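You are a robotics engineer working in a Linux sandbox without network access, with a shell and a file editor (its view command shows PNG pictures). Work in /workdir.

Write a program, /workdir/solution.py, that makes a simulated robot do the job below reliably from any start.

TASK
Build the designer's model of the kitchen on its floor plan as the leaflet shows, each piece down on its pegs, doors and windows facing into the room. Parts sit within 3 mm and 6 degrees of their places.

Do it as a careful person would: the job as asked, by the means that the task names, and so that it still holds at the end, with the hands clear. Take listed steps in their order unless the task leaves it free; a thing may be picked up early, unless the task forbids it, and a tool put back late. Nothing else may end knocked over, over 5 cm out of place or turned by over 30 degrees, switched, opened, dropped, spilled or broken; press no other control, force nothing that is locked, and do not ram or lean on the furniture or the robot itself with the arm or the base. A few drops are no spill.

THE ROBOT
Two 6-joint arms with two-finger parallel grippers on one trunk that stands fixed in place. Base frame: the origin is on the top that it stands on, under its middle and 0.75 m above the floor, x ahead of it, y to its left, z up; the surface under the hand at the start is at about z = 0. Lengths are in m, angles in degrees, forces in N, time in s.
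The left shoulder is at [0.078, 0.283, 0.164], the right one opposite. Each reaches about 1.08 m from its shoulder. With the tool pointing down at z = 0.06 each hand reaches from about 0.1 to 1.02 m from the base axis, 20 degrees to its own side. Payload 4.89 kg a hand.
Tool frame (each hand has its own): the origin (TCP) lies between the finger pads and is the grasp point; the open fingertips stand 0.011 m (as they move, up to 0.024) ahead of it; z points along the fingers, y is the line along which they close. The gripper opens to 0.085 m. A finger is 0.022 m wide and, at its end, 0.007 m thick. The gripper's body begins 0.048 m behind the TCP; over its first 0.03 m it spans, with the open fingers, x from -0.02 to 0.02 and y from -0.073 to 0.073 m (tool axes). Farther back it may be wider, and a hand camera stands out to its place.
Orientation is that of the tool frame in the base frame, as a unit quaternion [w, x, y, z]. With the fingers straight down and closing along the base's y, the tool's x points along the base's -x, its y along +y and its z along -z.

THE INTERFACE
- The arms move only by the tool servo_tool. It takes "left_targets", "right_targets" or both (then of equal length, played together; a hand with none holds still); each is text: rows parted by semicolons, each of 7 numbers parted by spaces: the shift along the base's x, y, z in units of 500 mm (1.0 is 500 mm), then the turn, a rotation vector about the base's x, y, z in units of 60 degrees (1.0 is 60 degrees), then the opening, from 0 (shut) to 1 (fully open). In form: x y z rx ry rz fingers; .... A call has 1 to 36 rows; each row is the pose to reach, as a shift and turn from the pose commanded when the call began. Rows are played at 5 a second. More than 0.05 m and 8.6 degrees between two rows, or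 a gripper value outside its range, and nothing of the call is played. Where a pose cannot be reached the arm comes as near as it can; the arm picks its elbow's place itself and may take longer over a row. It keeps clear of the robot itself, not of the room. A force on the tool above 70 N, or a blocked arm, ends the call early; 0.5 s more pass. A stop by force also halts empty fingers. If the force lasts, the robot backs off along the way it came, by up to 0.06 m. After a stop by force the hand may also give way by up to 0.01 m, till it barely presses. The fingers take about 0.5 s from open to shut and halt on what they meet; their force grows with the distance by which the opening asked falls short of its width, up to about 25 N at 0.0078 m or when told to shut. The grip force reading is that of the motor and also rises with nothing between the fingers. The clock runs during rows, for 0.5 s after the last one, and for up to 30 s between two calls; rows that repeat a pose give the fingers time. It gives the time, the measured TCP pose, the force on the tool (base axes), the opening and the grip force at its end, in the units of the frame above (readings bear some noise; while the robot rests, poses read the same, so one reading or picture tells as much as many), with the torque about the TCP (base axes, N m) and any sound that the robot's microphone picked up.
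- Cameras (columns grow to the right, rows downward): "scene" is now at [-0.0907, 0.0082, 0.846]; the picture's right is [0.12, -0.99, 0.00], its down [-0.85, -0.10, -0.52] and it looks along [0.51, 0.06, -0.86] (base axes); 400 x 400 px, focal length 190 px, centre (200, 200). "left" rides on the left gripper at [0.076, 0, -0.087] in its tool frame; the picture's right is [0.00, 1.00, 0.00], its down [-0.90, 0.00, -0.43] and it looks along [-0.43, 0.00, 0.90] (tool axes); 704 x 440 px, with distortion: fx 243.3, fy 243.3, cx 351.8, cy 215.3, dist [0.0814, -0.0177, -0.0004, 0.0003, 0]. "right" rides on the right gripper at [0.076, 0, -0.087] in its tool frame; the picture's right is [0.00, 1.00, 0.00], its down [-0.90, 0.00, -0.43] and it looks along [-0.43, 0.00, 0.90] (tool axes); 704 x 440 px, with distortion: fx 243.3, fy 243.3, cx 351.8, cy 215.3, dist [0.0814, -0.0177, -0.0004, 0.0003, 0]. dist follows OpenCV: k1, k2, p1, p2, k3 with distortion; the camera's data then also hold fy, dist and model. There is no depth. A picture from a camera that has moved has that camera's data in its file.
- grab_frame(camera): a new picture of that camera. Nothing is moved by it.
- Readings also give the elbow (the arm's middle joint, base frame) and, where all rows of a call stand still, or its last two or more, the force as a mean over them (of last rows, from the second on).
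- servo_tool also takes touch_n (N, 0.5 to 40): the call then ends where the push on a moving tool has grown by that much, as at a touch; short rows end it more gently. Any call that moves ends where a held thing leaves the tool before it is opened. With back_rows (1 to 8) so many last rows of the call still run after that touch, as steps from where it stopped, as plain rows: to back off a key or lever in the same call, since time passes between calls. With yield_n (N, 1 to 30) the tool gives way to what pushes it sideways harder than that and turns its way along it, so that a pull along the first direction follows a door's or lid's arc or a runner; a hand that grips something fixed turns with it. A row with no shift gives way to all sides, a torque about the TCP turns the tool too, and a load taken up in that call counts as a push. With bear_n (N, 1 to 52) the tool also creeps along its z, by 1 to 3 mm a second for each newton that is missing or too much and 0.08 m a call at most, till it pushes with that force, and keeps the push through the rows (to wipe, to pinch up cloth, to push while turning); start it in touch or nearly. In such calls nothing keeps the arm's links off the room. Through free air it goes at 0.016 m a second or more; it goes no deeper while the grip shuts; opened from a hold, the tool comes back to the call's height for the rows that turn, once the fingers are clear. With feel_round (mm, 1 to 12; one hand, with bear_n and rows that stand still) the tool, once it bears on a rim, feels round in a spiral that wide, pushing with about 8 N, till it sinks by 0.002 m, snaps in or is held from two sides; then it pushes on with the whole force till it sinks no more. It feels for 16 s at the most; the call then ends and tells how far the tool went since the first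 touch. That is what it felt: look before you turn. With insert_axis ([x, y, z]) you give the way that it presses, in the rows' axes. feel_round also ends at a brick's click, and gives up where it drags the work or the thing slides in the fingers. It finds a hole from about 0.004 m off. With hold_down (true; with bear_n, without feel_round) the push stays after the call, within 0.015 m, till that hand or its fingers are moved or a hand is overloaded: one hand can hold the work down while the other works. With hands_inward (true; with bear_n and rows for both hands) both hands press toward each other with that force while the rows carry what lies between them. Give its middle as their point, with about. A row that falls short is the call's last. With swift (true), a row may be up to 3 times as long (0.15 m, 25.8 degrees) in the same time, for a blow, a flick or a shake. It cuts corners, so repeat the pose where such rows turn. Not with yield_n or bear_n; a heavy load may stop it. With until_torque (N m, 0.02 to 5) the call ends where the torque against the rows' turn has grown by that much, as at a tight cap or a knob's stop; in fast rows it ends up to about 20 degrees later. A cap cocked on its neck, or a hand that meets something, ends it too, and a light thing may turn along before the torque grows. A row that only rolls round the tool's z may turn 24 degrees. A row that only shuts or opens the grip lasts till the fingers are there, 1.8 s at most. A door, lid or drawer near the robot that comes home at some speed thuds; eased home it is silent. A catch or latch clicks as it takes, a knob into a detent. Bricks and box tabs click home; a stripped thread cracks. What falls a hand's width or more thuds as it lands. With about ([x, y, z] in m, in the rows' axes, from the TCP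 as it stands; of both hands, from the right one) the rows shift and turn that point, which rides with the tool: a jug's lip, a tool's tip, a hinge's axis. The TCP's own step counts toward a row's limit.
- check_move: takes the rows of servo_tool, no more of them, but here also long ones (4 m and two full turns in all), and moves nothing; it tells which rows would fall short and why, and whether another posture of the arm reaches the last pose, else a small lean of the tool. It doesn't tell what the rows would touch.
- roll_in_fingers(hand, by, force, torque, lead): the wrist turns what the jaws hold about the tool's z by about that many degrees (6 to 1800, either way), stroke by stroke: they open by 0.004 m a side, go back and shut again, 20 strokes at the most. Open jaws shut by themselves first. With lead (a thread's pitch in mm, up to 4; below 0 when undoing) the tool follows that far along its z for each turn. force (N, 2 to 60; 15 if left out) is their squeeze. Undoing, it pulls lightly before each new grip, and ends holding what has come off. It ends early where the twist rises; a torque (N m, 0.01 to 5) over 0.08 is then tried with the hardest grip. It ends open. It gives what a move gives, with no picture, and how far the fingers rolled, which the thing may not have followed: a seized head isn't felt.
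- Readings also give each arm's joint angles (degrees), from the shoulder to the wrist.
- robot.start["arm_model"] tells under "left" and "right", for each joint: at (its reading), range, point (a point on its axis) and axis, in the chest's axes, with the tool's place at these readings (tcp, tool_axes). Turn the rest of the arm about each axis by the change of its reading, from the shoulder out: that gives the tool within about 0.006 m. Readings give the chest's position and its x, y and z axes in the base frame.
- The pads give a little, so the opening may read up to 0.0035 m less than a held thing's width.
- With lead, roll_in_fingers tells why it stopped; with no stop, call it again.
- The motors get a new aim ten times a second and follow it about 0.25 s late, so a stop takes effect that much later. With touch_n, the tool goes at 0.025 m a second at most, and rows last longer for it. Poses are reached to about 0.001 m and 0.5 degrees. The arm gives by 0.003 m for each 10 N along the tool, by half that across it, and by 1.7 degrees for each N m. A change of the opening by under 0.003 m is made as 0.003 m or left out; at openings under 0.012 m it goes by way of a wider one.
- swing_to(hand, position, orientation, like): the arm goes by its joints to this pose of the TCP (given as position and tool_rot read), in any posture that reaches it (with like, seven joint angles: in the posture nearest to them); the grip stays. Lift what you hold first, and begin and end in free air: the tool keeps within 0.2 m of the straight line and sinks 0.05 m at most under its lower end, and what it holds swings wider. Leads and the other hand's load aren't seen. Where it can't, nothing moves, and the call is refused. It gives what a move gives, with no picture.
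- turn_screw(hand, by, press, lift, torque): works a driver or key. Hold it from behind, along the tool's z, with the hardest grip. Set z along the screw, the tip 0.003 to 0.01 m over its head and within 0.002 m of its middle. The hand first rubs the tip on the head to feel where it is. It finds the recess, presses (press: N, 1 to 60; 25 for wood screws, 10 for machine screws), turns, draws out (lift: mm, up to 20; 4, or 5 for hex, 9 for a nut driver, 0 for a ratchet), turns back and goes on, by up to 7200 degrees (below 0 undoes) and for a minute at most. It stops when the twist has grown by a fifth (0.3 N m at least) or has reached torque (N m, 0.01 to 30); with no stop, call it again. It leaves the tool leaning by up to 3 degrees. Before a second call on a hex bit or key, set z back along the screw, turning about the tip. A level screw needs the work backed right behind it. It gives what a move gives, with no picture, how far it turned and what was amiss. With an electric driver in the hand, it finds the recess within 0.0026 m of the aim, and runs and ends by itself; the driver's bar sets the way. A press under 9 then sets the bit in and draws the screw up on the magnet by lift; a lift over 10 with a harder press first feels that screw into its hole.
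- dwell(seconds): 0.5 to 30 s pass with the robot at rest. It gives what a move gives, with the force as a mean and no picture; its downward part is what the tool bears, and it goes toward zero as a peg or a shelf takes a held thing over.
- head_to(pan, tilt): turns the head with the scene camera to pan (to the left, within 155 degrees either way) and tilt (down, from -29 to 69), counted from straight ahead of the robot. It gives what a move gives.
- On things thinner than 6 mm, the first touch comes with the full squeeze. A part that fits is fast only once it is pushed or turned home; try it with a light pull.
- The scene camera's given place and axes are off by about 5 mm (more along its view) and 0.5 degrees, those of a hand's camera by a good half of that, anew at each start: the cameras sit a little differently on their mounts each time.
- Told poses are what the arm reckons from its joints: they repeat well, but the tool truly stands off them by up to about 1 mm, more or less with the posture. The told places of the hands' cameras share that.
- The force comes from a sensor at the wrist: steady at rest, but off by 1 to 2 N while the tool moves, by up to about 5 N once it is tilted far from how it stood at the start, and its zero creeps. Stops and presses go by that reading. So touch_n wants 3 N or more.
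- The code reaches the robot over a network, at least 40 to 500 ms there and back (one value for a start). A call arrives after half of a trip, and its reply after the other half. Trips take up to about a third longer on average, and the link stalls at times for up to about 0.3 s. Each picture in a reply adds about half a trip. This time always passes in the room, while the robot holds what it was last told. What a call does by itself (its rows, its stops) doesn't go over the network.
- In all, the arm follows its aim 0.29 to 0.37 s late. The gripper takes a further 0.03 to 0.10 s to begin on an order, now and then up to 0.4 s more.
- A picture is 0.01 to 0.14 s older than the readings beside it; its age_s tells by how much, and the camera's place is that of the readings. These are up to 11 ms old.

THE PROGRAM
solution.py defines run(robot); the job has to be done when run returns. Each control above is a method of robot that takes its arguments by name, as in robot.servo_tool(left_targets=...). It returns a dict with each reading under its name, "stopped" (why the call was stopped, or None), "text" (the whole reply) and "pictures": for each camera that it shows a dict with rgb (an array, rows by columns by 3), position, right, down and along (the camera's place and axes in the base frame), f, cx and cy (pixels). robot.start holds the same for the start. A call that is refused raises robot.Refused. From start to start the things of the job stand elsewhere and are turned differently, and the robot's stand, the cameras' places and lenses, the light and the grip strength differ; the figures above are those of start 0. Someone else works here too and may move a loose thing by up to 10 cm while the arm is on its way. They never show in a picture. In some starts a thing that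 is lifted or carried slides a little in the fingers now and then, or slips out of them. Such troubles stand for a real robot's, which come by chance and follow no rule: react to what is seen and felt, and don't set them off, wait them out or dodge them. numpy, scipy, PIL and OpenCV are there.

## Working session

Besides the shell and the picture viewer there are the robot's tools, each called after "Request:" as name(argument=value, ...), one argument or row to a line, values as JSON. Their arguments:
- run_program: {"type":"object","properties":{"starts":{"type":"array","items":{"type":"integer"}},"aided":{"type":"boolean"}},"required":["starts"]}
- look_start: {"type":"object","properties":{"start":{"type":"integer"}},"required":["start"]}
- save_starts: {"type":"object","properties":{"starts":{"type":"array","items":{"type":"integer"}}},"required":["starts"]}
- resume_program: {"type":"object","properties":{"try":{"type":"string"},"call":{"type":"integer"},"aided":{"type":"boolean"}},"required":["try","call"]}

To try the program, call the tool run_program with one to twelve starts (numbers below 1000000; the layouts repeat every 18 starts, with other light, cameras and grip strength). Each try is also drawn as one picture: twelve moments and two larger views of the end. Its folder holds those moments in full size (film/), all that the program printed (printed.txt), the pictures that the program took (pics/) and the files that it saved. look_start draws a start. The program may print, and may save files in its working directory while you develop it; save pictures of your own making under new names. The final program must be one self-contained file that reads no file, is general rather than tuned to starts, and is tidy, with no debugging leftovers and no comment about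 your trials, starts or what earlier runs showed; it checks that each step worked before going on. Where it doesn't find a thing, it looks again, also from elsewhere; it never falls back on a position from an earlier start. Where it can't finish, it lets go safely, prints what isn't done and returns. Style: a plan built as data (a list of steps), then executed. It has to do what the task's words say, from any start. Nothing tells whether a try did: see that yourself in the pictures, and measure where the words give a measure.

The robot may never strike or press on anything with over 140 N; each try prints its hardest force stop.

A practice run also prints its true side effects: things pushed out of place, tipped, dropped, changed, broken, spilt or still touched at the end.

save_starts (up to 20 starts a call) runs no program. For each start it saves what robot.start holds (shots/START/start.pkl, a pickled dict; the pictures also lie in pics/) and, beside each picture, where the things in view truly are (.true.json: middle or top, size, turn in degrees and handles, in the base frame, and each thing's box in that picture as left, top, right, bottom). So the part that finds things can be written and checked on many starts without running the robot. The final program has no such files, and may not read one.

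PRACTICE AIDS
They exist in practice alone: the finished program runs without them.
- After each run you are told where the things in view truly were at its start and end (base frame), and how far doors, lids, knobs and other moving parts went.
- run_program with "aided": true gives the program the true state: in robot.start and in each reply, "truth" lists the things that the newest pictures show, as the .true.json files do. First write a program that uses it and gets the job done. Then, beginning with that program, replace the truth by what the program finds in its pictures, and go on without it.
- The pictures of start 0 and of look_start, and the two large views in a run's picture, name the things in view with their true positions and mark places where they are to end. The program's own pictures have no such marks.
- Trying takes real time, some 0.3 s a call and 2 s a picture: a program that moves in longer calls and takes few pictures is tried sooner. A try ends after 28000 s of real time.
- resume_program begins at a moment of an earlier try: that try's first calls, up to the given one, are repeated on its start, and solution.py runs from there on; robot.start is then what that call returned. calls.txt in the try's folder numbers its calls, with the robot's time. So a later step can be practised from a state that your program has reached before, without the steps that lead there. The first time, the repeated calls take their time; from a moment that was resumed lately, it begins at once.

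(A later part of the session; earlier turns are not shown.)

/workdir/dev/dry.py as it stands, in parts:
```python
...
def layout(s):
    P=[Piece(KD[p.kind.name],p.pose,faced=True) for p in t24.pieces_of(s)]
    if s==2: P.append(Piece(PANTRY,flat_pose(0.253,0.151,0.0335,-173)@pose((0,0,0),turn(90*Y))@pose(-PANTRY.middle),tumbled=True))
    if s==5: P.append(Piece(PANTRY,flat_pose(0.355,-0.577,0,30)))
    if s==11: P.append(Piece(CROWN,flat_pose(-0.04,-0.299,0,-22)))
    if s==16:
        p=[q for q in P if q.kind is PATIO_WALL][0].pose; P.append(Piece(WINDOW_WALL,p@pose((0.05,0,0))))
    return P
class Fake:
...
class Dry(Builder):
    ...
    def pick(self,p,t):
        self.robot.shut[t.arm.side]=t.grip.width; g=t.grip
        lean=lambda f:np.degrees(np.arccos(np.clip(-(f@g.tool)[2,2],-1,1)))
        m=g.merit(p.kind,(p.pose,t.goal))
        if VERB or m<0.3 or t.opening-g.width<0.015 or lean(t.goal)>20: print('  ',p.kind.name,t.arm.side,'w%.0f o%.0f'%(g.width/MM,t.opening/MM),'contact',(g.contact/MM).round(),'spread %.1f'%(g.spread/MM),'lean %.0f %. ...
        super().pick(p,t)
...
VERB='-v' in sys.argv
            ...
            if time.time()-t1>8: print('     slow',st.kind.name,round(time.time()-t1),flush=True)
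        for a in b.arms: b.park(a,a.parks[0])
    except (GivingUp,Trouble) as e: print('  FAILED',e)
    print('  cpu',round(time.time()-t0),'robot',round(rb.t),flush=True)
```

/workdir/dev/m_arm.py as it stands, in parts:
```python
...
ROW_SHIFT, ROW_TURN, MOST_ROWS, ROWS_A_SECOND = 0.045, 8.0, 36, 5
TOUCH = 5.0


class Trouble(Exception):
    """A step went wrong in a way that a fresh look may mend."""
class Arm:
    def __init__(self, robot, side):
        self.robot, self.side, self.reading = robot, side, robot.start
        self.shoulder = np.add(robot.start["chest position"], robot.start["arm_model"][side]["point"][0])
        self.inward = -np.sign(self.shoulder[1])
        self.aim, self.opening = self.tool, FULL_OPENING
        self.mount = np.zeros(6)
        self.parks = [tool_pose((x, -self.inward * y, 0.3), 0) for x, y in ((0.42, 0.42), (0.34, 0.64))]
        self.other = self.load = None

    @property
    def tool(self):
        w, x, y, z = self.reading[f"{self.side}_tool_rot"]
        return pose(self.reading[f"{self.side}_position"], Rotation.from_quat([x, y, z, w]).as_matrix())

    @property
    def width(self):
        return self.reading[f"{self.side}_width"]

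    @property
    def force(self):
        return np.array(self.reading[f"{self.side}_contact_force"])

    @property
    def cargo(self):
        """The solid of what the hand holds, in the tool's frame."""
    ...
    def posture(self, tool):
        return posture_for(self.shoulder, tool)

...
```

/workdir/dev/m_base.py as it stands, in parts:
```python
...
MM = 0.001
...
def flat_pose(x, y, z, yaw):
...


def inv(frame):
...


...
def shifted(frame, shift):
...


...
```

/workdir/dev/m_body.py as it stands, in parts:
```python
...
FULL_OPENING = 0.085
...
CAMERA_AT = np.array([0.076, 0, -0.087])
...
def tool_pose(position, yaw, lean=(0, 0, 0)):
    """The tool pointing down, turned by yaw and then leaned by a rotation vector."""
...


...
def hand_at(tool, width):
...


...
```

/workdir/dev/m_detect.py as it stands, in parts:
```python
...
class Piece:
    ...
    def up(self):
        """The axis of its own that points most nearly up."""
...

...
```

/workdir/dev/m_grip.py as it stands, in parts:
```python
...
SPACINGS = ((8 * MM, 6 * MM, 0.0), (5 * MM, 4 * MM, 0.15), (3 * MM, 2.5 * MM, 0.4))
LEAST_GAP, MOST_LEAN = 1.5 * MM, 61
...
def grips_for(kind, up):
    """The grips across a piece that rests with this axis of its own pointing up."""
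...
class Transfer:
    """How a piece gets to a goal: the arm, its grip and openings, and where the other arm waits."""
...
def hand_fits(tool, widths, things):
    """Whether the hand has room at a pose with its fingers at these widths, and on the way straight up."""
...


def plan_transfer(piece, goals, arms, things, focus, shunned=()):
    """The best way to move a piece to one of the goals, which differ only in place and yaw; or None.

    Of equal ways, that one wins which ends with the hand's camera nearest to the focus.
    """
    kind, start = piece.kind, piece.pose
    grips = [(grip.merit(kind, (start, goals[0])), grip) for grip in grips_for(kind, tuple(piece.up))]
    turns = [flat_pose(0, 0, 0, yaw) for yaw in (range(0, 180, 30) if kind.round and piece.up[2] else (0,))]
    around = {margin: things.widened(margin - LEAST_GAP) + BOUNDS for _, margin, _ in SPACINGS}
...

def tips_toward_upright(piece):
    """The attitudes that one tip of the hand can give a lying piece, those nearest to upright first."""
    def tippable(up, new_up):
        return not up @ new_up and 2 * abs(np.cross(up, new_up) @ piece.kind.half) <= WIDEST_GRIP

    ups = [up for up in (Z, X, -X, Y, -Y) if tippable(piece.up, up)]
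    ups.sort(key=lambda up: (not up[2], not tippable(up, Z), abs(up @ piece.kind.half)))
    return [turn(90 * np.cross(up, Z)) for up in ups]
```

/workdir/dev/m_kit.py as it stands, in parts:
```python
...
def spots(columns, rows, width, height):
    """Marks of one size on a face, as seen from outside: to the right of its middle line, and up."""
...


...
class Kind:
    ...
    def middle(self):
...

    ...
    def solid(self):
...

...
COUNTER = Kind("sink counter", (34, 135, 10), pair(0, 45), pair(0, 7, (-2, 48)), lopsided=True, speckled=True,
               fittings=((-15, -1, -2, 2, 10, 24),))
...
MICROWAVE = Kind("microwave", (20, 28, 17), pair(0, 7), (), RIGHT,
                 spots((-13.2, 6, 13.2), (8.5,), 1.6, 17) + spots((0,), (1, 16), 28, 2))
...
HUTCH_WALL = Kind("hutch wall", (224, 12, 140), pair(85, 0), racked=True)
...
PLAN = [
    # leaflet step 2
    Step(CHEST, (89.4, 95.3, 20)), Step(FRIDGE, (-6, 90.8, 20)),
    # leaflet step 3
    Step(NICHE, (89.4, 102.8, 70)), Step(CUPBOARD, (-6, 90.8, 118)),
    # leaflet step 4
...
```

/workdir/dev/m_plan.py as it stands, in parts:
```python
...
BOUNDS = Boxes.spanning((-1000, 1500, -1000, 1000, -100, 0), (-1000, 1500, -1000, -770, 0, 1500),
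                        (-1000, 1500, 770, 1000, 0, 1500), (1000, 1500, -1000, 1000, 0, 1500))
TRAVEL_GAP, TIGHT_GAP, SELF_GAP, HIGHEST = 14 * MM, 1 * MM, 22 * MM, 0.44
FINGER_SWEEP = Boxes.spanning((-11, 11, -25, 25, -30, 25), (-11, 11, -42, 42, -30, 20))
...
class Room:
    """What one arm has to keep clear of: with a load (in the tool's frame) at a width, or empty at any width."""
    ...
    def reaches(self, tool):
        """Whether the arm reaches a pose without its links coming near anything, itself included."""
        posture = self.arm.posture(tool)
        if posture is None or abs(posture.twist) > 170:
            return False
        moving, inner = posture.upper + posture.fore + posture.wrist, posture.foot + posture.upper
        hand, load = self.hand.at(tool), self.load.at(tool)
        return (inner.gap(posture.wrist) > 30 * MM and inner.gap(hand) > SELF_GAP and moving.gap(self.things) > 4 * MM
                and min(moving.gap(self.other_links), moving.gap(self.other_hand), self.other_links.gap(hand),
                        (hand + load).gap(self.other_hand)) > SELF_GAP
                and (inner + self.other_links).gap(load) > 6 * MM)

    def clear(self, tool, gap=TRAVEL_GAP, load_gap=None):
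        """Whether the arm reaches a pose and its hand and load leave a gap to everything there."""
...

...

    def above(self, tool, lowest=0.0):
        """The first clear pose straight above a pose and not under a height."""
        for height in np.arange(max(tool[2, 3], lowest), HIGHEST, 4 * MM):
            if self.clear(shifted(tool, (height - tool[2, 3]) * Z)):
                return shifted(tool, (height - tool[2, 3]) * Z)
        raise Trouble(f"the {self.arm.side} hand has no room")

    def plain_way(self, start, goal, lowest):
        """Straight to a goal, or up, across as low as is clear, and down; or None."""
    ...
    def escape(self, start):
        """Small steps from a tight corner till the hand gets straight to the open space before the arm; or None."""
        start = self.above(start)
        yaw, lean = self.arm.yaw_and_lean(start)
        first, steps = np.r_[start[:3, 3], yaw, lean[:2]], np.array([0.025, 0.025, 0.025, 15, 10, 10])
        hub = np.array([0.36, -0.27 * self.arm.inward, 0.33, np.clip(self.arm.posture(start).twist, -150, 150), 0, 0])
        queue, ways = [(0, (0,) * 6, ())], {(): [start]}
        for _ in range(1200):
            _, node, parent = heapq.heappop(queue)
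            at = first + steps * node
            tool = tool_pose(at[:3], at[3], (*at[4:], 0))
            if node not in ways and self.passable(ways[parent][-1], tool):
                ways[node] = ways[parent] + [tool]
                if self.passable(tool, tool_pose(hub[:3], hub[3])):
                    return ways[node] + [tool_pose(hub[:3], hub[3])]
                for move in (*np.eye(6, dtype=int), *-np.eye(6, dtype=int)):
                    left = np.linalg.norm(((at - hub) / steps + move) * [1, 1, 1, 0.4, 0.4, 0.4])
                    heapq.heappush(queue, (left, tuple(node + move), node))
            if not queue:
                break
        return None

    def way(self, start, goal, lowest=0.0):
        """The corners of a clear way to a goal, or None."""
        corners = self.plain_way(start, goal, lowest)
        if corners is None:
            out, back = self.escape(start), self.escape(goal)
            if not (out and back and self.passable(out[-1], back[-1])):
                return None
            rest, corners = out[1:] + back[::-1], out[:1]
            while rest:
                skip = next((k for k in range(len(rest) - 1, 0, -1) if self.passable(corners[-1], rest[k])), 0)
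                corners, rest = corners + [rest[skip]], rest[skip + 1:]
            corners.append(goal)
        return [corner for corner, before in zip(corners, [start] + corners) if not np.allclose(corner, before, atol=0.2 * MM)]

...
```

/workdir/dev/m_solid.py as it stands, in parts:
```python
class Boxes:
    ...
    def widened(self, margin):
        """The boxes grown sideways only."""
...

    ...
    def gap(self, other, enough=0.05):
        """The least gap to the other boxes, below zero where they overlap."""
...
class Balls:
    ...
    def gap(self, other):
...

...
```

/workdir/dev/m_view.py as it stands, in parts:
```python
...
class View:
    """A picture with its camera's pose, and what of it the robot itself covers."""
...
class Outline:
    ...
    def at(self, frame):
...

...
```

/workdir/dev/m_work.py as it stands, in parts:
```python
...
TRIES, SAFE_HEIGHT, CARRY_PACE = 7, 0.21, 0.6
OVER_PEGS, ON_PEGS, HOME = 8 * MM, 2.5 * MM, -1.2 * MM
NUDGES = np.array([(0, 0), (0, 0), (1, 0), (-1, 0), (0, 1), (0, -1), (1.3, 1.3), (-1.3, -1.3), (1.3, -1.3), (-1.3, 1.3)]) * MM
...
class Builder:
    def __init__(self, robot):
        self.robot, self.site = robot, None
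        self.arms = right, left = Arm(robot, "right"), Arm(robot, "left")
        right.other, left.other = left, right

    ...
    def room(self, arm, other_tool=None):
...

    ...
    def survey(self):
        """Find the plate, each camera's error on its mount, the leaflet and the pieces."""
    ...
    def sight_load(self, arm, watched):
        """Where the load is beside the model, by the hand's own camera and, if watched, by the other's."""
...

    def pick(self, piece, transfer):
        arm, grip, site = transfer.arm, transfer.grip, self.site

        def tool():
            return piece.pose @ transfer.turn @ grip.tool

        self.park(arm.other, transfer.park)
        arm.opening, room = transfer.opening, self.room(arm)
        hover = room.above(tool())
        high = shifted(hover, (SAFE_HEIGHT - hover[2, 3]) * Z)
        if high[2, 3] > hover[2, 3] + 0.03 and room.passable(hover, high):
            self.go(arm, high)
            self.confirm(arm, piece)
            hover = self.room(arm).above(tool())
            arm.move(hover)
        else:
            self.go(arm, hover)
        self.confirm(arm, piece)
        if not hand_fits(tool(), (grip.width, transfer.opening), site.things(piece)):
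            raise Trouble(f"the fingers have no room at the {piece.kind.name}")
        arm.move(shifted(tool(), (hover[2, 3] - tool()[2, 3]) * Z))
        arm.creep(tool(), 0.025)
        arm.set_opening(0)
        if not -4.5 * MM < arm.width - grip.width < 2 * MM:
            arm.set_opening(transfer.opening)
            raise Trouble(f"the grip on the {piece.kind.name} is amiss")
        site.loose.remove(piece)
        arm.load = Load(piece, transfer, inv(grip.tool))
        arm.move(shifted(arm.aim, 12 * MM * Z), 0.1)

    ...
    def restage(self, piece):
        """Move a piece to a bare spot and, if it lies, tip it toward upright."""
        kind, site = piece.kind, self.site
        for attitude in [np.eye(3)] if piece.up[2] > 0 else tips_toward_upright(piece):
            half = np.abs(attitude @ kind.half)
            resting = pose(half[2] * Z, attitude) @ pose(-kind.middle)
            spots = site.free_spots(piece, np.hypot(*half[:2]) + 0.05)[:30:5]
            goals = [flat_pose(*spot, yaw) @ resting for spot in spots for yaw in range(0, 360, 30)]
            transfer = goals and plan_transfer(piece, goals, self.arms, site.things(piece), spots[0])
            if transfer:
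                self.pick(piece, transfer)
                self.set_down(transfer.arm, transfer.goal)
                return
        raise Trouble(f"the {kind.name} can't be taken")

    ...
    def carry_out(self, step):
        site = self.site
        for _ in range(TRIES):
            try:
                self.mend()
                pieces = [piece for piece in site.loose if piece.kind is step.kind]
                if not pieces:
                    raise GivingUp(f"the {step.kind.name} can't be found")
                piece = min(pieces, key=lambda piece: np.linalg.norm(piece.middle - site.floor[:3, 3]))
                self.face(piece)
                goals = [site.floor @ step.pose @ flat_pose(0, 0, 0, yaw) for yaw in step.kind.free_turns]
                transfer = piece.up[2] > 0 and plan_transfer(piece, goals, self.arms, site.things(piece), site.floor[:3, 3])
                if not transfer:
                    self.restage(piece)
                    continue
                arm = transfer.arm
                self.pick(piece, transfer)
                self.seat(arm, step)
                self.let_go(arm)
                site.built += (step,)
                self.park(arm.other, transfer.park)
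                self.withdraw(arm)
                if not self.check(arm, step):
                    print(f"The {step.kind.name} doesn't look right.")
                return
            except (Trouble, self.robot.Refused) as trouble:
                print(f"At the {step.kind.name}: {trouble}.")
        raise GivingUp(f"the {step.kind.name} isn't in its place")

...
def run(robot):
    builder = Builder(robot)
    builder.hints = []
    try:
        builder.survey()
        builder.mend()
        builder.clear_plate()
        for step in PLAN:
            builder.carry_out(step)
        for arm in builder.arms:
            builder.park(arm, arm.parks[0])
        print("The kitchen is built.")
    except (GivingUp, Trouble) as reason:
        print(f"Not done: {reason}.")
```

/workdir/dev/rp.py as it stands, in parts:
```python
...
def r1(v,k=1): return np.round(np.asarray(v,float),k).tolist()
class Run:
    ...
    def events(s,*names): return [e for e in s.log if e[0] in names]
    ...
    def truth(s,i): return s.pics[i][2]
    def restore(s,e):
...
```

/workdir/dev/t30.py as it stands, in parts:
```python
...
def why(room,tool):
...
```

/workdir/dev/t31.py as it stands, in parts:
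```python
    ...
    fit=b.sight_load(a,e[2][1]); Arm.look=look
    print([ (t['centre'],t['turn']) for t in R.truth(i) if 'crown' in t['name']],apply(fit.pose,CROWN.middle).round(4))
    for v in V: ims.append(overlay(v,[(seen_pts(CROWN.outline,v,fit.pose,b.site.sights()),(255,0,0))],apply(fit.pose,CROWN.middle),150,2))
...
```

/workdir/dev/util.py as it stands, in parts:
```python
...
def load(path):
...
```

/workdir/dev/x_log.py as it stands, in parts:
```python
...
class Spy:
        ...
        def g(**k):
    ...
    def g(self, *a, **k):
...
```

View /tmp/a.png

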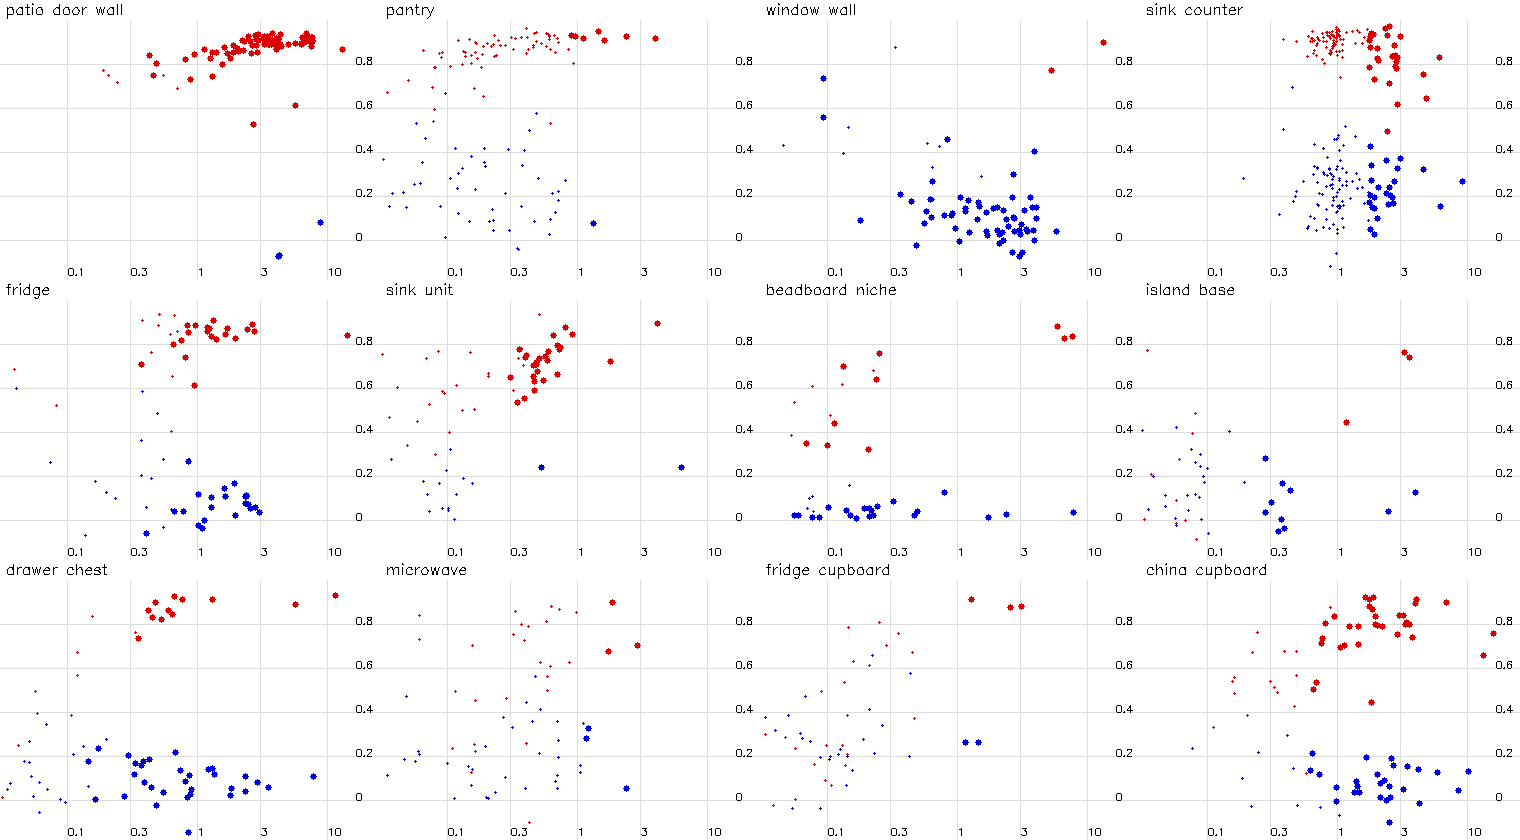

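```bash
cd /workdir && sed -i "s/t\['turn'\]/t.get('yaw')/" dev/t31.py && python dev/t31.py; sed -n 85,90p runs/014_start0/printed.txt | cut -c1-175; grep -n -B7 -A2 "left the tool" runs/014_start0/calls.txt | cut -c1-420 | head -30
```

```text
[([0.441, -0.042, 0.166], -90.0)] [ 0.4412 -0.043   0.1666]
[([0.441, -0.042, 0.159], -90.0)] [ 0.4419 -0.0432  0.1588]
[([0.441, -0.042, 0.16], -89.0)] [ 0.4399 -0.0465  0.1632]
   648   confirm 0.63/107 moved [0.1, -0.2, -0.1] -0.0 true-est [-0.4, 0.2]
   658   width 33.3 force [0.5, -0.6, -4.0] torque [0.01, 0.32, -0.08]
   671   sight 0.95/687 0.62/55 at [-0.4, -0.2, 15.6] [-0.1, 0.4, -0.3] slid [0.3, 0.2, 0.0] [0.0, 0.2, -0.1] sd 1.07 plate [0.9, 0.2] -0.11
   675   sight 0.97/675 0.54/56 at [-0.2, 0.3, 7.8] [-0.2, -0.0, -0.2] slid [0.4, 0.8, 0.2] [0.0, 0.3, -0.2] sd 1.08 plate [0.0, 0.3] -0.0
   682   push True force [-0.7, 0.1, 10.9] off [0.9, -0.6, 4.4]
   682   sight 0.96/677 0.75/59 at [0.3, -0.9, 8.3] [-0.1, 3.1, 0.4] slid [0.6, -0.9, 4.6] [0.0, 3.0, -0.2] sd 2.01 plate [-0.0, -0.0] -0.01
```

View /tmp/a.png

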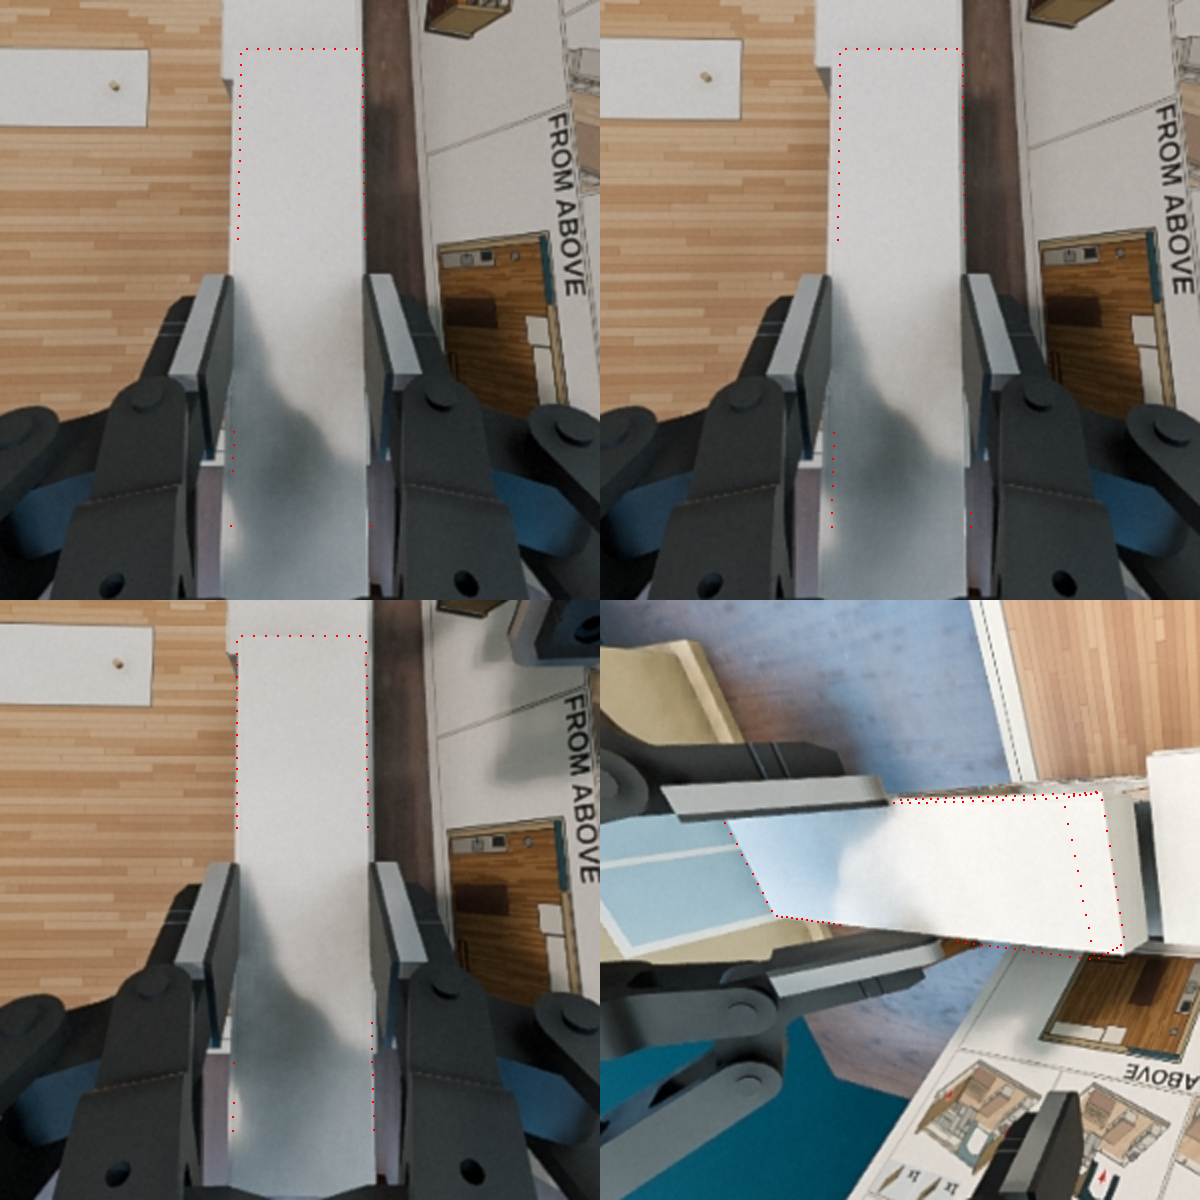

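```bash
cd /workdir && awk '{t=$0} /58[5-9]\.|59[0-1]\./' runs/014_start0/calls.txt | cut -c1-330 | head; cat > dev/t32.py <<'E'
from rp import *
R=Run('014_start0')
for e in R.events('sight_load'):
    l=e[1]['arms'][e[2][0]]['load']
    if l['name']=='crown molding': print(round(e[1]['t']),[(t['centre'],t.get('yaw'),t.get('tilt')) for t in R.truth(e[1]['pic']) if 'crown' in t['name']])
print(R.truth(5)[0])
E
python dev/t32.py | head -5;python dev/t32.py | tail -1
```

```text
251 586.6 s servo_tool
252 588.3 s servo_tool
253 589.8 s servo_tool
671 [([0.441, -0.042, 0.166], -90.0, 2)]
675 [([0.441, -0.042, 0.159], -90.0, 2)]
682 [([0.442, -0.043, 0.155], -89.0, 3)]
691 [([0.441, -0.042, 0.16], -89.0, 1)]
700 [([0.443, -0.04, 0.157], -90.0, 3)]
{'name': 'model floor', 'centre': [0.346, 0.046, 0.013], 'size': [0.356, 0.262, 0.026], 'yaw': -89.0, 'tilt': 0, 'foot_top_z': [0.0, 0.026]}
```

```bash
cd /workdir && cat > dev/t33.py <<'E'
from t30 import *
for s in range(18):
    n=[st.kind.name for st in PLAN]
    for p in layout(s):
        if p.kind.name in n: n.remove(p.kind.name)
        else: print('extra',p.kind.name)
    if n: print(s,'missing',n)
rb=Fake(); b=Dry(rb); b.s=1; b.survey()
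for a in b.arms:
    for park in a.parks:
        print(a.side,why(b.room(a),park), b.room(a).hand.at(park).gap(b.room(a).things))
print([(p.kind.name,p.middle.round(3)) for s in (10,12,9) for p in layout(s) if p.kind is MICROWAVE])
E
python dev/t33.py; python dev/t30.py 4 "island top" | cut -c1-230 | grep -v "None, None"; python dev/t30.py 12 microwave | cut -c1-230| grep -v "None, None" | head -20
```

```text
14 missing ['sink counter']
right (-22, 22, array([ 146.,   -8.,  250., 1000.,  393.,  387.,  558.,   50.])) 0.05
right (-60, 60, array([ 146.,    6.,  246., 1000.,  342.,  331.,  759.,   50.])) 0.05
left (22, -22, array([ 146.,  102.,  250., 1000.,  393.,  388.,  558.,   50.])) 0.05
left (60, -60, array([ 146.,   71.,  246., 1000.,  342.,  331.,  759.,   50.])) 0.05
[('microwave', array([-0.077, -0.067,  0.008])), ('microwave', array([ 0.192, -0.4  ,  0.008])), ('microwave', array([ 0.297, -0.254,  0.008]))]
[0.19434032 0.3571077  0.        ] -33.76425003521926
0.67 [0. 0. 6.] [ 0.  0. -1.] True [None, (39, -163, array([-20., -61., -58.,  51., 259., 606., 507.,  50.]))]
0.67 [ 0. -0.  6.] [ 0.  0. -1.] True [None, (39, 17, array([-20., -61., -62.,  51., 259., 606., 475.,  50.]))]
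0.58 [0. 2. 7.] [-0.12 -0.17 -0.98] True [None, (48, 8, array([ -8., -62., -62.,  51., 186., 528., 495.,  50.]))]
0.58 [0. 2. 7.] [-0.12 -0.17 -0.98] True [None, (48, -172, array([ -8., -62., -53.,  51., 186., 528., 510.,  50.]))]
0.41 [ 0. -1.  7.] [-0.21 -0.31 -0.93] True [None, (50, -174, array([  5., -47., -45.,  51., 172., 518., 510.,  50.]))]
0.41 [ 0. -1.  7.] [-0.21 -0.31 -0.93] True [None, (50, 6, array([  5., -47., -62.,  51., 172., 518., 510.,  50.]))]
0.03 [0. 2. 7.] [-0.3  -0.45 -0.84] True [(52, 4, array([ 23.,  70., -51.,  40., 241., 564., 518.,  50.])), (52, 4, array([ 27.,  28., -47.,  51., 208., 543., 510.,  50.]))]
0.03 [0. 2. 7.] [-0.3  -0.45 -0.84] True [(52, -176, array([ 23.,  70., -12.,  40., 241., 564., 518.,  50.])), (52, -176, array([ 27.,  28., -27.,  51., 208., 543., 510.,  50.]))]
-0.25 [ 0. -2.  7.] [-0.39 -0.59 -0.71] True [(53, -177, array([ 43.,  25.,   5.,  40., 348., 618., 518.,  50.])), (53, -177, array([ 45.,  49.,  -9.,  51., 294., 588., 510.,  50.]))]
-0.25 [ 0. -2.  7.] [-0.39 -0.59 -0.71] True [(53, 3, array([ 43.,  25., -34.,  40., 348., 618., 518.,  50.])), (53, 3, array([ 45.,  49., -30.,  51., 294., 588., 510.,  50.]))]
[ 0.19200819 -0.40000907  0.        ] -134.40442845668588
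0.66 [ 0.  2. 11.] [-0.15  0.15 -0.98] False [None, (-57, -168, array([  5., -62., -42.,  50., 157., 473., 571.,  50.]))]
0.66 [ 0.  2. 11.] [-0.15  0.15 -0.98] False [None, (-57, 12, array([  5., -62., -62.,  50., 157., 473., 546.,  50.]))]
0.63 [-1.  0. 11.] [-0.15 -0.15 -0.98] False [None, (-29, -106, array([ 19.,   7., -11.,  50., 262., 635., 527.,  50.]))]
0.63 [-1.  0. 11.] [-0.15 -0.15 -0.98] False [None, (-29, 74, array([ 19.,   7., -11.,  50., 262., 635., 534.,  50.]))]
0.55 [ 0. -1. 12.] [-0.27  0.26 -0.93] False [(-54, -171, array([ 19.,  15., -11.,  38., 196., 527., 584.,  50.])), (-54, -171, array([ 31., -14., -21.,  50., 179., 514., 583.,  50.]))]
0.55 [ 0. -1. 12.] [-0.27  0.26 -0.93] False [(-54, 9, array([ 19.,  15., -47.,  38., 196., 527., 559.,  50.])), (-54, 9, array([ 31., -14., -48.,  50., 179., 514., 559.,  50.]))]
0.49 [ 0.  0. 12.] [-0.26 -0.27 -0.93] False [(-14, -122, array([  2.,  12.,  33.,  38., 300., 637., 519.,  50.])), (-14, -122, array([ 33.,  43.,  17.,  50., 307., 637., 520.,  50.]))]
0.49 [ 0.  0. 12.] [-0.26 -0.27 -0.93] False [(-14, 58, array([  2.,  12.,  24.,  38., 300., 637., 519.,  50.])), (-14, 58, array([ 33.,  43.,  17.,  50., 307., 637., 520.,  50.]))]
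0.39 [ 0.  0. 12.] [-0.39  0.38 -0.84] False [(-52, -174, array([ 45.,  15.,  14.,  38., 289., 588., 599.,  50.])), (-52, -174, array([ 61.,  32.,   6.,  50., 249., 568., 594.,  50.]))]
0.39 [ 0.  0. 12.] [-0.39  0.38 -0.84] False [(-52, 6, array([ 45.,  15., -22.,  38., 289., 588., 579.,  50.])), (-52, 6, array([ 61.,  32., -19.,  50., 249., 568., 579.,  50.]))]
0.28 [-1.  0. 12.] [-0.38 -0.39 -0.84] False [(-4, -136, array([ 35.,   9.,  35.,  38., 333., 603., 504.,  50.])), (-4, -136, array([ 59.,  36.,  46.,  50., 336., 600., 503.,  50.]))]
0.28 [-1.  0. 12.] [-0.38 -0.39 -0.84] False [(-4, 44, array([ 35.,   9.,  35.,  38., 333., 603., 504.,  50.])), (-4, 44, array([ 59.,  36.,  41.,  50., 336., 600., 503.,  50.]))]
0.09 [ 0. -2. 13.] [-0.51  0.49 -0.71] False [(-51, 4, array([ 72.,  12.,   3.,  38., 387., 641., 598.,  50.])), (-51, 4, array([ 85.,  34.,   7.,  50., 338., 615., 594.,  50.]))]
0.09 [ 0. -2. 13.] [-0.51  0.49 -0.71] False [(-51, -176, array([ 72.,  12.,  35.,  38., 387., 641., 600.,  50.])), (-51, -176, array([ 85.,  34.,  29.,  50., 338., 615., 594.,  50.]))]
0.04 [-2.  0. 12.] [-0.49 -0.51 -0.71] False [(4, -148, array([ 73.,  22.,  37.,  38., 345., 571., 493.,  50.])), (4, -148, array([ 91.,  35.,  50.,  50., 345., 565., 491.,  50.]))]
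0.04 [-2.  0. 12.] [-0.49 -0.51 -0.71] False [(4, 32, array([ 73.,  22.,  37.,  38., 345., 571., 493.,  50.])), (4, 32, array([ 91.,  35.,  50.,  50., 345., 565., 491.,  50.]))]
-0.19 [ 0. -0. 12.] [-0.6   0.59 -0.54] False [(-50, 3, array([ 99.,  23.,  34.,  38., 460., 653., 601.,  50.])), (-50, 3, array([104.,  29.,  35.,  50., 432., 653., 594.,  50.]))]
-0.19 [ 0. -0. 12.] [-0.6   0.59 -0.54] False [(-50, -177, array([ 99.,  23.,  37.,  38., 460., 653., 601.,  50.])), (-50, -177, array([104.,  29.,  48.,  50., 432., 653., 594.,  50.]))]
-0.28 [ 1.  0. 12.] [-0.59 -0.6  -0.54] False [(7, -157, array([101.,  23.,  36.,  38., 350., 556., 491.,  50.])), (7, -157, array([106.,  37.,  47.,  50., 346., 548., 486.,  50.]))]
```

```bash
cd /workdir/dev && python - <<'E'
def sub(f,a,b):
    s=open(f).read(); assert s.count(a)==1,(f,a,s.count(a)); open(f,'w').write(s.replace(a,b))
sub('m_arm.py','''[tool_pose((x, -self.inward * y, 0.3), 0) for x, y in ((0.42, 0.42), (0.34, 0.64))]''','''[tool_pose((x, -self.inward * y, z), 0) for x, y, z in PARKS]''')
sub('m_arm.py','TOUCH = 5.0\n','TOUCH = 5.0\nPARKS = ((0.44, 0.42, 0.32), (0.46, 0.3, 0.38), (0.34, 0.64, 0.3), (0.44, 0.2, 0.43))\n')
sub('m_plan.py','''        """The first clear pose straight above a pose and not under a height."""
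        for height in np.arange(max(tool[2, 3], lowest), HIGHEST, 4 * MM):
            if self.clear(shifted(tool, (height - tool[2, 3]) * Z)):
                return shifted(tool, (height - tool[2, 3]) * Z)
        raise Trouble(f"the {self.arm.side} hand has no room")
''','''        """The first clear pose straight above a pose, or None."""
        for rise in np.arange(0, HIGHEST - tool[2, 3], 4 * MM):
            raised = shifted(tool, rise * Z)
            if (self.hand + self.load).at(raised).gap(self.things, TRAVEL_GAP) >= TRAVEL_GAP:
                return raised if self.reaches(raised) else None
        return None
''')
sub('m_plan.py','def above(self, tool, lowest=0.0)','def above(self, tool)')
sub('m_plan.py','''        start = self.above(start)
''','''        start = self.above(start)
        if start is None:
            return None
''')
sub('m_plan.py','''        corners = self.plain_way(start, goal, lowest)
''','''        if goal is None or not self.reaches(goal):
            return None
        corners = self.plain_way(start, goal, lowest)
''')
s=open('m_grip.py').read()
i,j=s.index('def plan_transfer'),s.index('def tips_toward')
s=s[:i]+'''def transfers(piece, goals, arms, things, focus, shunned):
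    """The ways to move a piece to one of the goals, which differ only in place and yaw; the best first.

    Of equal ways, that one comes first which ends with the hand's camera nearest to the focus.
    """
    kind, goals, options = piece.kind, np.array(goals), []
    turns = [flat_pose(0, 0, 0, yaw) for yaw in (range(0, 180, 30) if kind.round and piece.up[2] else (0,))]
    around = {margin: things.widened(margin - LEAST_GAP) + BOUNDS for _, margin, _ in SPACINGS}
    parks = {arm: [park for park in arm.other.parks if arm.other.posture(park).moving.gap(things) > LINK_GAP] for arm in arms}
    for grip in grips_for(kind, tuple(piece.up)):
        offsets = np.linalg.norm((goals @ grip.tool @ np.r_[CAMERA_AT, 1])[:, :2] - focus[:2], axis=1)
        merit = grip.merit(kind, (piece.pose, goals[0])) - 0.1 * offsets.min()
        for index, arm, (standoff, margin, cost) in itertools.product(range(len(turns)), arms, SPACINGS):
            if merit > -2 and grip.width + 2 * standoff <= FULL_OPENING + MM:
                options.append((merit - cost - 0.3 * (arm.shoulder[1] * piece.middle[1] < 0), grip, index, arm,
                                min(grip.width + 2 * standoff, FULL_OPENING), margin, tuple(np.argsort(offsets)[:24])))

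    @functools.lru_cache(maxsize=None)
    def roomy_goals(grip, release, choices):
        if hand_at(grip.tool, grip.width)[2:].gap(kind.solid, 2 * MM) < 2 * MM:
            return []
        return [k for k in choices if hand_fits(goals[k] @ grip.tool, (grip.width, release), around[SPACINGS[-1][1]])]

    def works(arm, grip, frame, park):
        tool, laden = frame @ grip.tool, Room(arm, things, park, kind.solid.at(inv(grip.tool)), grip.width)
        return (laden.reaches(tool) and laden.reaches(shifted(tool, 0.035 * Z))
                and Room(arm, things, park).reaches(shifted(tool, 0.055 * Z)))

    @functools.lru_cache(maxsize=None)
    def parks_at_start(arm, grip, index):
        return [park for park in parks[arm] if works(arm, grip, piece.pose @ turns[index], park)]

    for _, grip, index, arm, opening, margin, choices in sorted(options, key=lambda option: -option[0]):
        tool, release = piece.pose @ turns[index] @ grip.tool, min(opening, grip.width + 8 * MM)
        if (arm.posture(tool) is None
                or any(arm is former and np.allclose(tool, spoilt, atol=0.02) for former, spoilt in shunned)
                or not (hand_fits(tool, (grip.width, opening), around[margin]) and roomy_goals(grip, release, choices))):
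            continue
        for k, park in itertools.product(roomy_goals(grip, release, choices), parks_at_start(arm, grip, index)):
            if works(arm, grip, goals[k], park):
                yield Transfer(arm, grip, turns[index], goals[k], opening, release, park)
                break


'''+s[j:]
open('m_grip.py','w').write(s)
sub('m_body.py','''    @property
    def links(self):
        return self.foot + self.upper + self.fore + self.wrist
''','''    @property
    def moving(self):
        return self.upper + self.fore + self.wrist

    @property
    def links(self):
        return self.foot + self.moving
''')
sub('m_plan.py','posture.upper + posture.fore + posture.wrist, posture.foot + posture.upper','posture.moving, posture.foot + posture.upper')
sub('m_plan.py','moving.gap(self.things) > 4 * MM','moving.gap(self.things) > LINK_GAP')
sub('m_plan.py','TRAVEL_GAP, TIGHT_GAP, SELF_GAP, HIGHEST = 14 * MM, 1 * MM, 22 * MM, 0.44','TRAVEL_GAP, TIGHT_GAP, LINK_GAP, SELF_GAP, HIGHEST = 14 * MM, 1 * MM, 4 * MM, 22 * MM, 0.46')
sub('m_work.py','''    def pick(self, piece, transfer):
''','''    def plan(self, piece, goals, focus):
        """The best transfer of a piece to one of the goals for which the arms find their ways, or None."""
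        things = self.site.things(piece)
        for transfer in itertools.islice(transfers(piece, goals, self.arms, things, focus, self.shunned), 12):
            arm, grip, park = transfer.arm, transfer.grip, transfer.park
            tool = piece.pose @ transfer.turn @ grip.tool
            empty, laden = self.room(arm, park), Room(arm, things, park, piece.kind.solid.at(inv(grip.tool)), grip.width)
            if (self.room(arm.other).way(arm.other.aim, park, SAFE_HEIGHT) is not None
                    and empty.way(arm.aim, empty.above(tool), SAFE_HEIGHT) is not None
                    and laden.way(shifted(tool, FIRST_LIFT * Z), laden.above(transfer.goal @ grip.tool)) is not None):
                return transfer
            self.shunned.append((arm, tool))
        return None

    def pick(self, piece, transfer):
''')
sub('m_work.py','shifted(arm.aim, 12 * MM * Z), 0.1','shifted(arm.aim, FIRST_LIFT * Z), 0.1')
sub('m_work.py','OVER_PEGS, ON_PEGS, HOME = 8 * MM,','FIRST_LIFT, OVER_PEGS, ON_PEGS, HOME = 12 * MM, 8 * MM,')
sub('m_work.py','self.robot, self.site = robot, None','self.robot, self.site, self.shunned = robot, None, []')
sub('m_work.py','goals and plan_transfer(piece, goals, self.arms, site.things(piece), spots[0])','goals and self.plan(piece, goals, spots[0])')
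sub('m_work.py','plan_transfer(piece, goals, self.arms, site.things(piece), site.floor[:3, 3])','self.plan(piece, goals, site.floor[:3, 3])')
sub('m_work.py','''        for arm in builder.arms:
            builder.park(arm, arm.parks[0])
''','')
sub('dry.py',"    if s==16:","    if s==14: P.append(Piece(COUNTER,[flat_pose(*t['centre'][:2],0,t['yaw']) for k,t in truth(survey(s)).items() if 'counter' in k[0]][0]))\n    if s==16:")
sub('dry.py',"'far' if t.park is t.arm.other.parks[1] else ''","'park',[k for k,q in enumerate(t.arm.other.parks) if q is t.park],'shun',len(self.shunned)")
sub('dry.py',"        for a in b.arms: b.park(a,a.parks[0])\n","")
sub('dry.py',"if VERB or m<0.3 or t.opening-g.width<0.015 or lean(t.goal)>20:","if VERB or (m<0.3 and p.kind is not HUTCH_WALL) or t.opening-g.width<0.009 or t.arm.shoulder[1]*p.middle[1]<0:")
E
cd /workdir && cat > dev/dryall.sh <<'E'
cd /workdir
timeout 1500 python dev/dry.py 0 1 2 3 4 5 6 7 8 > /tmp/d0.txt 2>&1 &
timeout 1500 python dev/dry.py 9 10 11 12 13 14 15 16 17 > /tmp/d1.txt 2>&1; wait
cat /tmp/d0.txt /tmp/d1.txt | tr -s ' ' | cut -c1-150
E
bash dev/dryall.sh
```

```text
Still running in the background as job /tmp/bash_jobs.1000/dd3523d1cf32 (pid 4328).
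```

```bash
cd /workdir && cat > dev/t34.py <<'E'
from rp import *
import dv
R=Run('014_start0'); 
E=[e for e in R.events('sight_load') if e[1]['arms'][e[2][0]]['load']['name']!='crown molding']
init=View.__init__
for g in (1.0,1.6,2.2):
    def ini(s,*a,**k): init(s,*a,**k); s.rgb=(160/g**0.5*(s.rgb/160)**g).astype(np.float32)
    View.__init__=ini; out=[]
    for e in E:
        b=R.restore(e); a=b.by[e[2][0]]; st=PLAN[len(b.site.built)]
        d0=inv(b.site.floor@st.pose)@a.tool@a.load.hold
        if d0[2,3]>3*MM: continue
        fit=b.sight_load(a,e[2][1]); d=inv(b.site.floor@st.pose)@fit.pose
        out.append('%s %s'%(st.kind.name[:5],r1(d[:3,3]/MM)))
    print(g,' '.join(out))
E
python dev/t34.py
```

```text
1.0 drawe [0.1, 0.5, 1.1] fridg [0.0, -0.6, 0.8] beadb [0.6, 0.2, 0.8] fridg [0.2, 0.4, 0.7] pantr [-2.0, 0.1, 1.9] pantr [0.0, -0.6, 0.8] china [-0.0, -0.8, 0.7] pantr [0.8, -0.5, 0.7]
1.6 drawe [0.2, 0.5, 1.1] fridg [0.1, -0.7, 0.8] beadb [0.7, 0.2, 0.8] fridg [0.2, 0.4, 0.6] pantr [-2.0, 0.2, 2.0] pantr [0.1, -0.5, 0.9] china [-0.0, -0.8, 0.6] pantr [0.7, -0.5, 0.7]
2.2 drawe [0.3, 0.6, 0.9] fridg [0.2, -0.7, 0.7] beadb [0.7, 0.2, 0.8] fridg [0.2, 0.4, 0.6] pantr [-2.0, 0.2, 2.1] pantr [2.0, -0.7, 0.9] china [0.1, -0.8, 0.4] pantr [0.6, -0.5, 0.7]
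```

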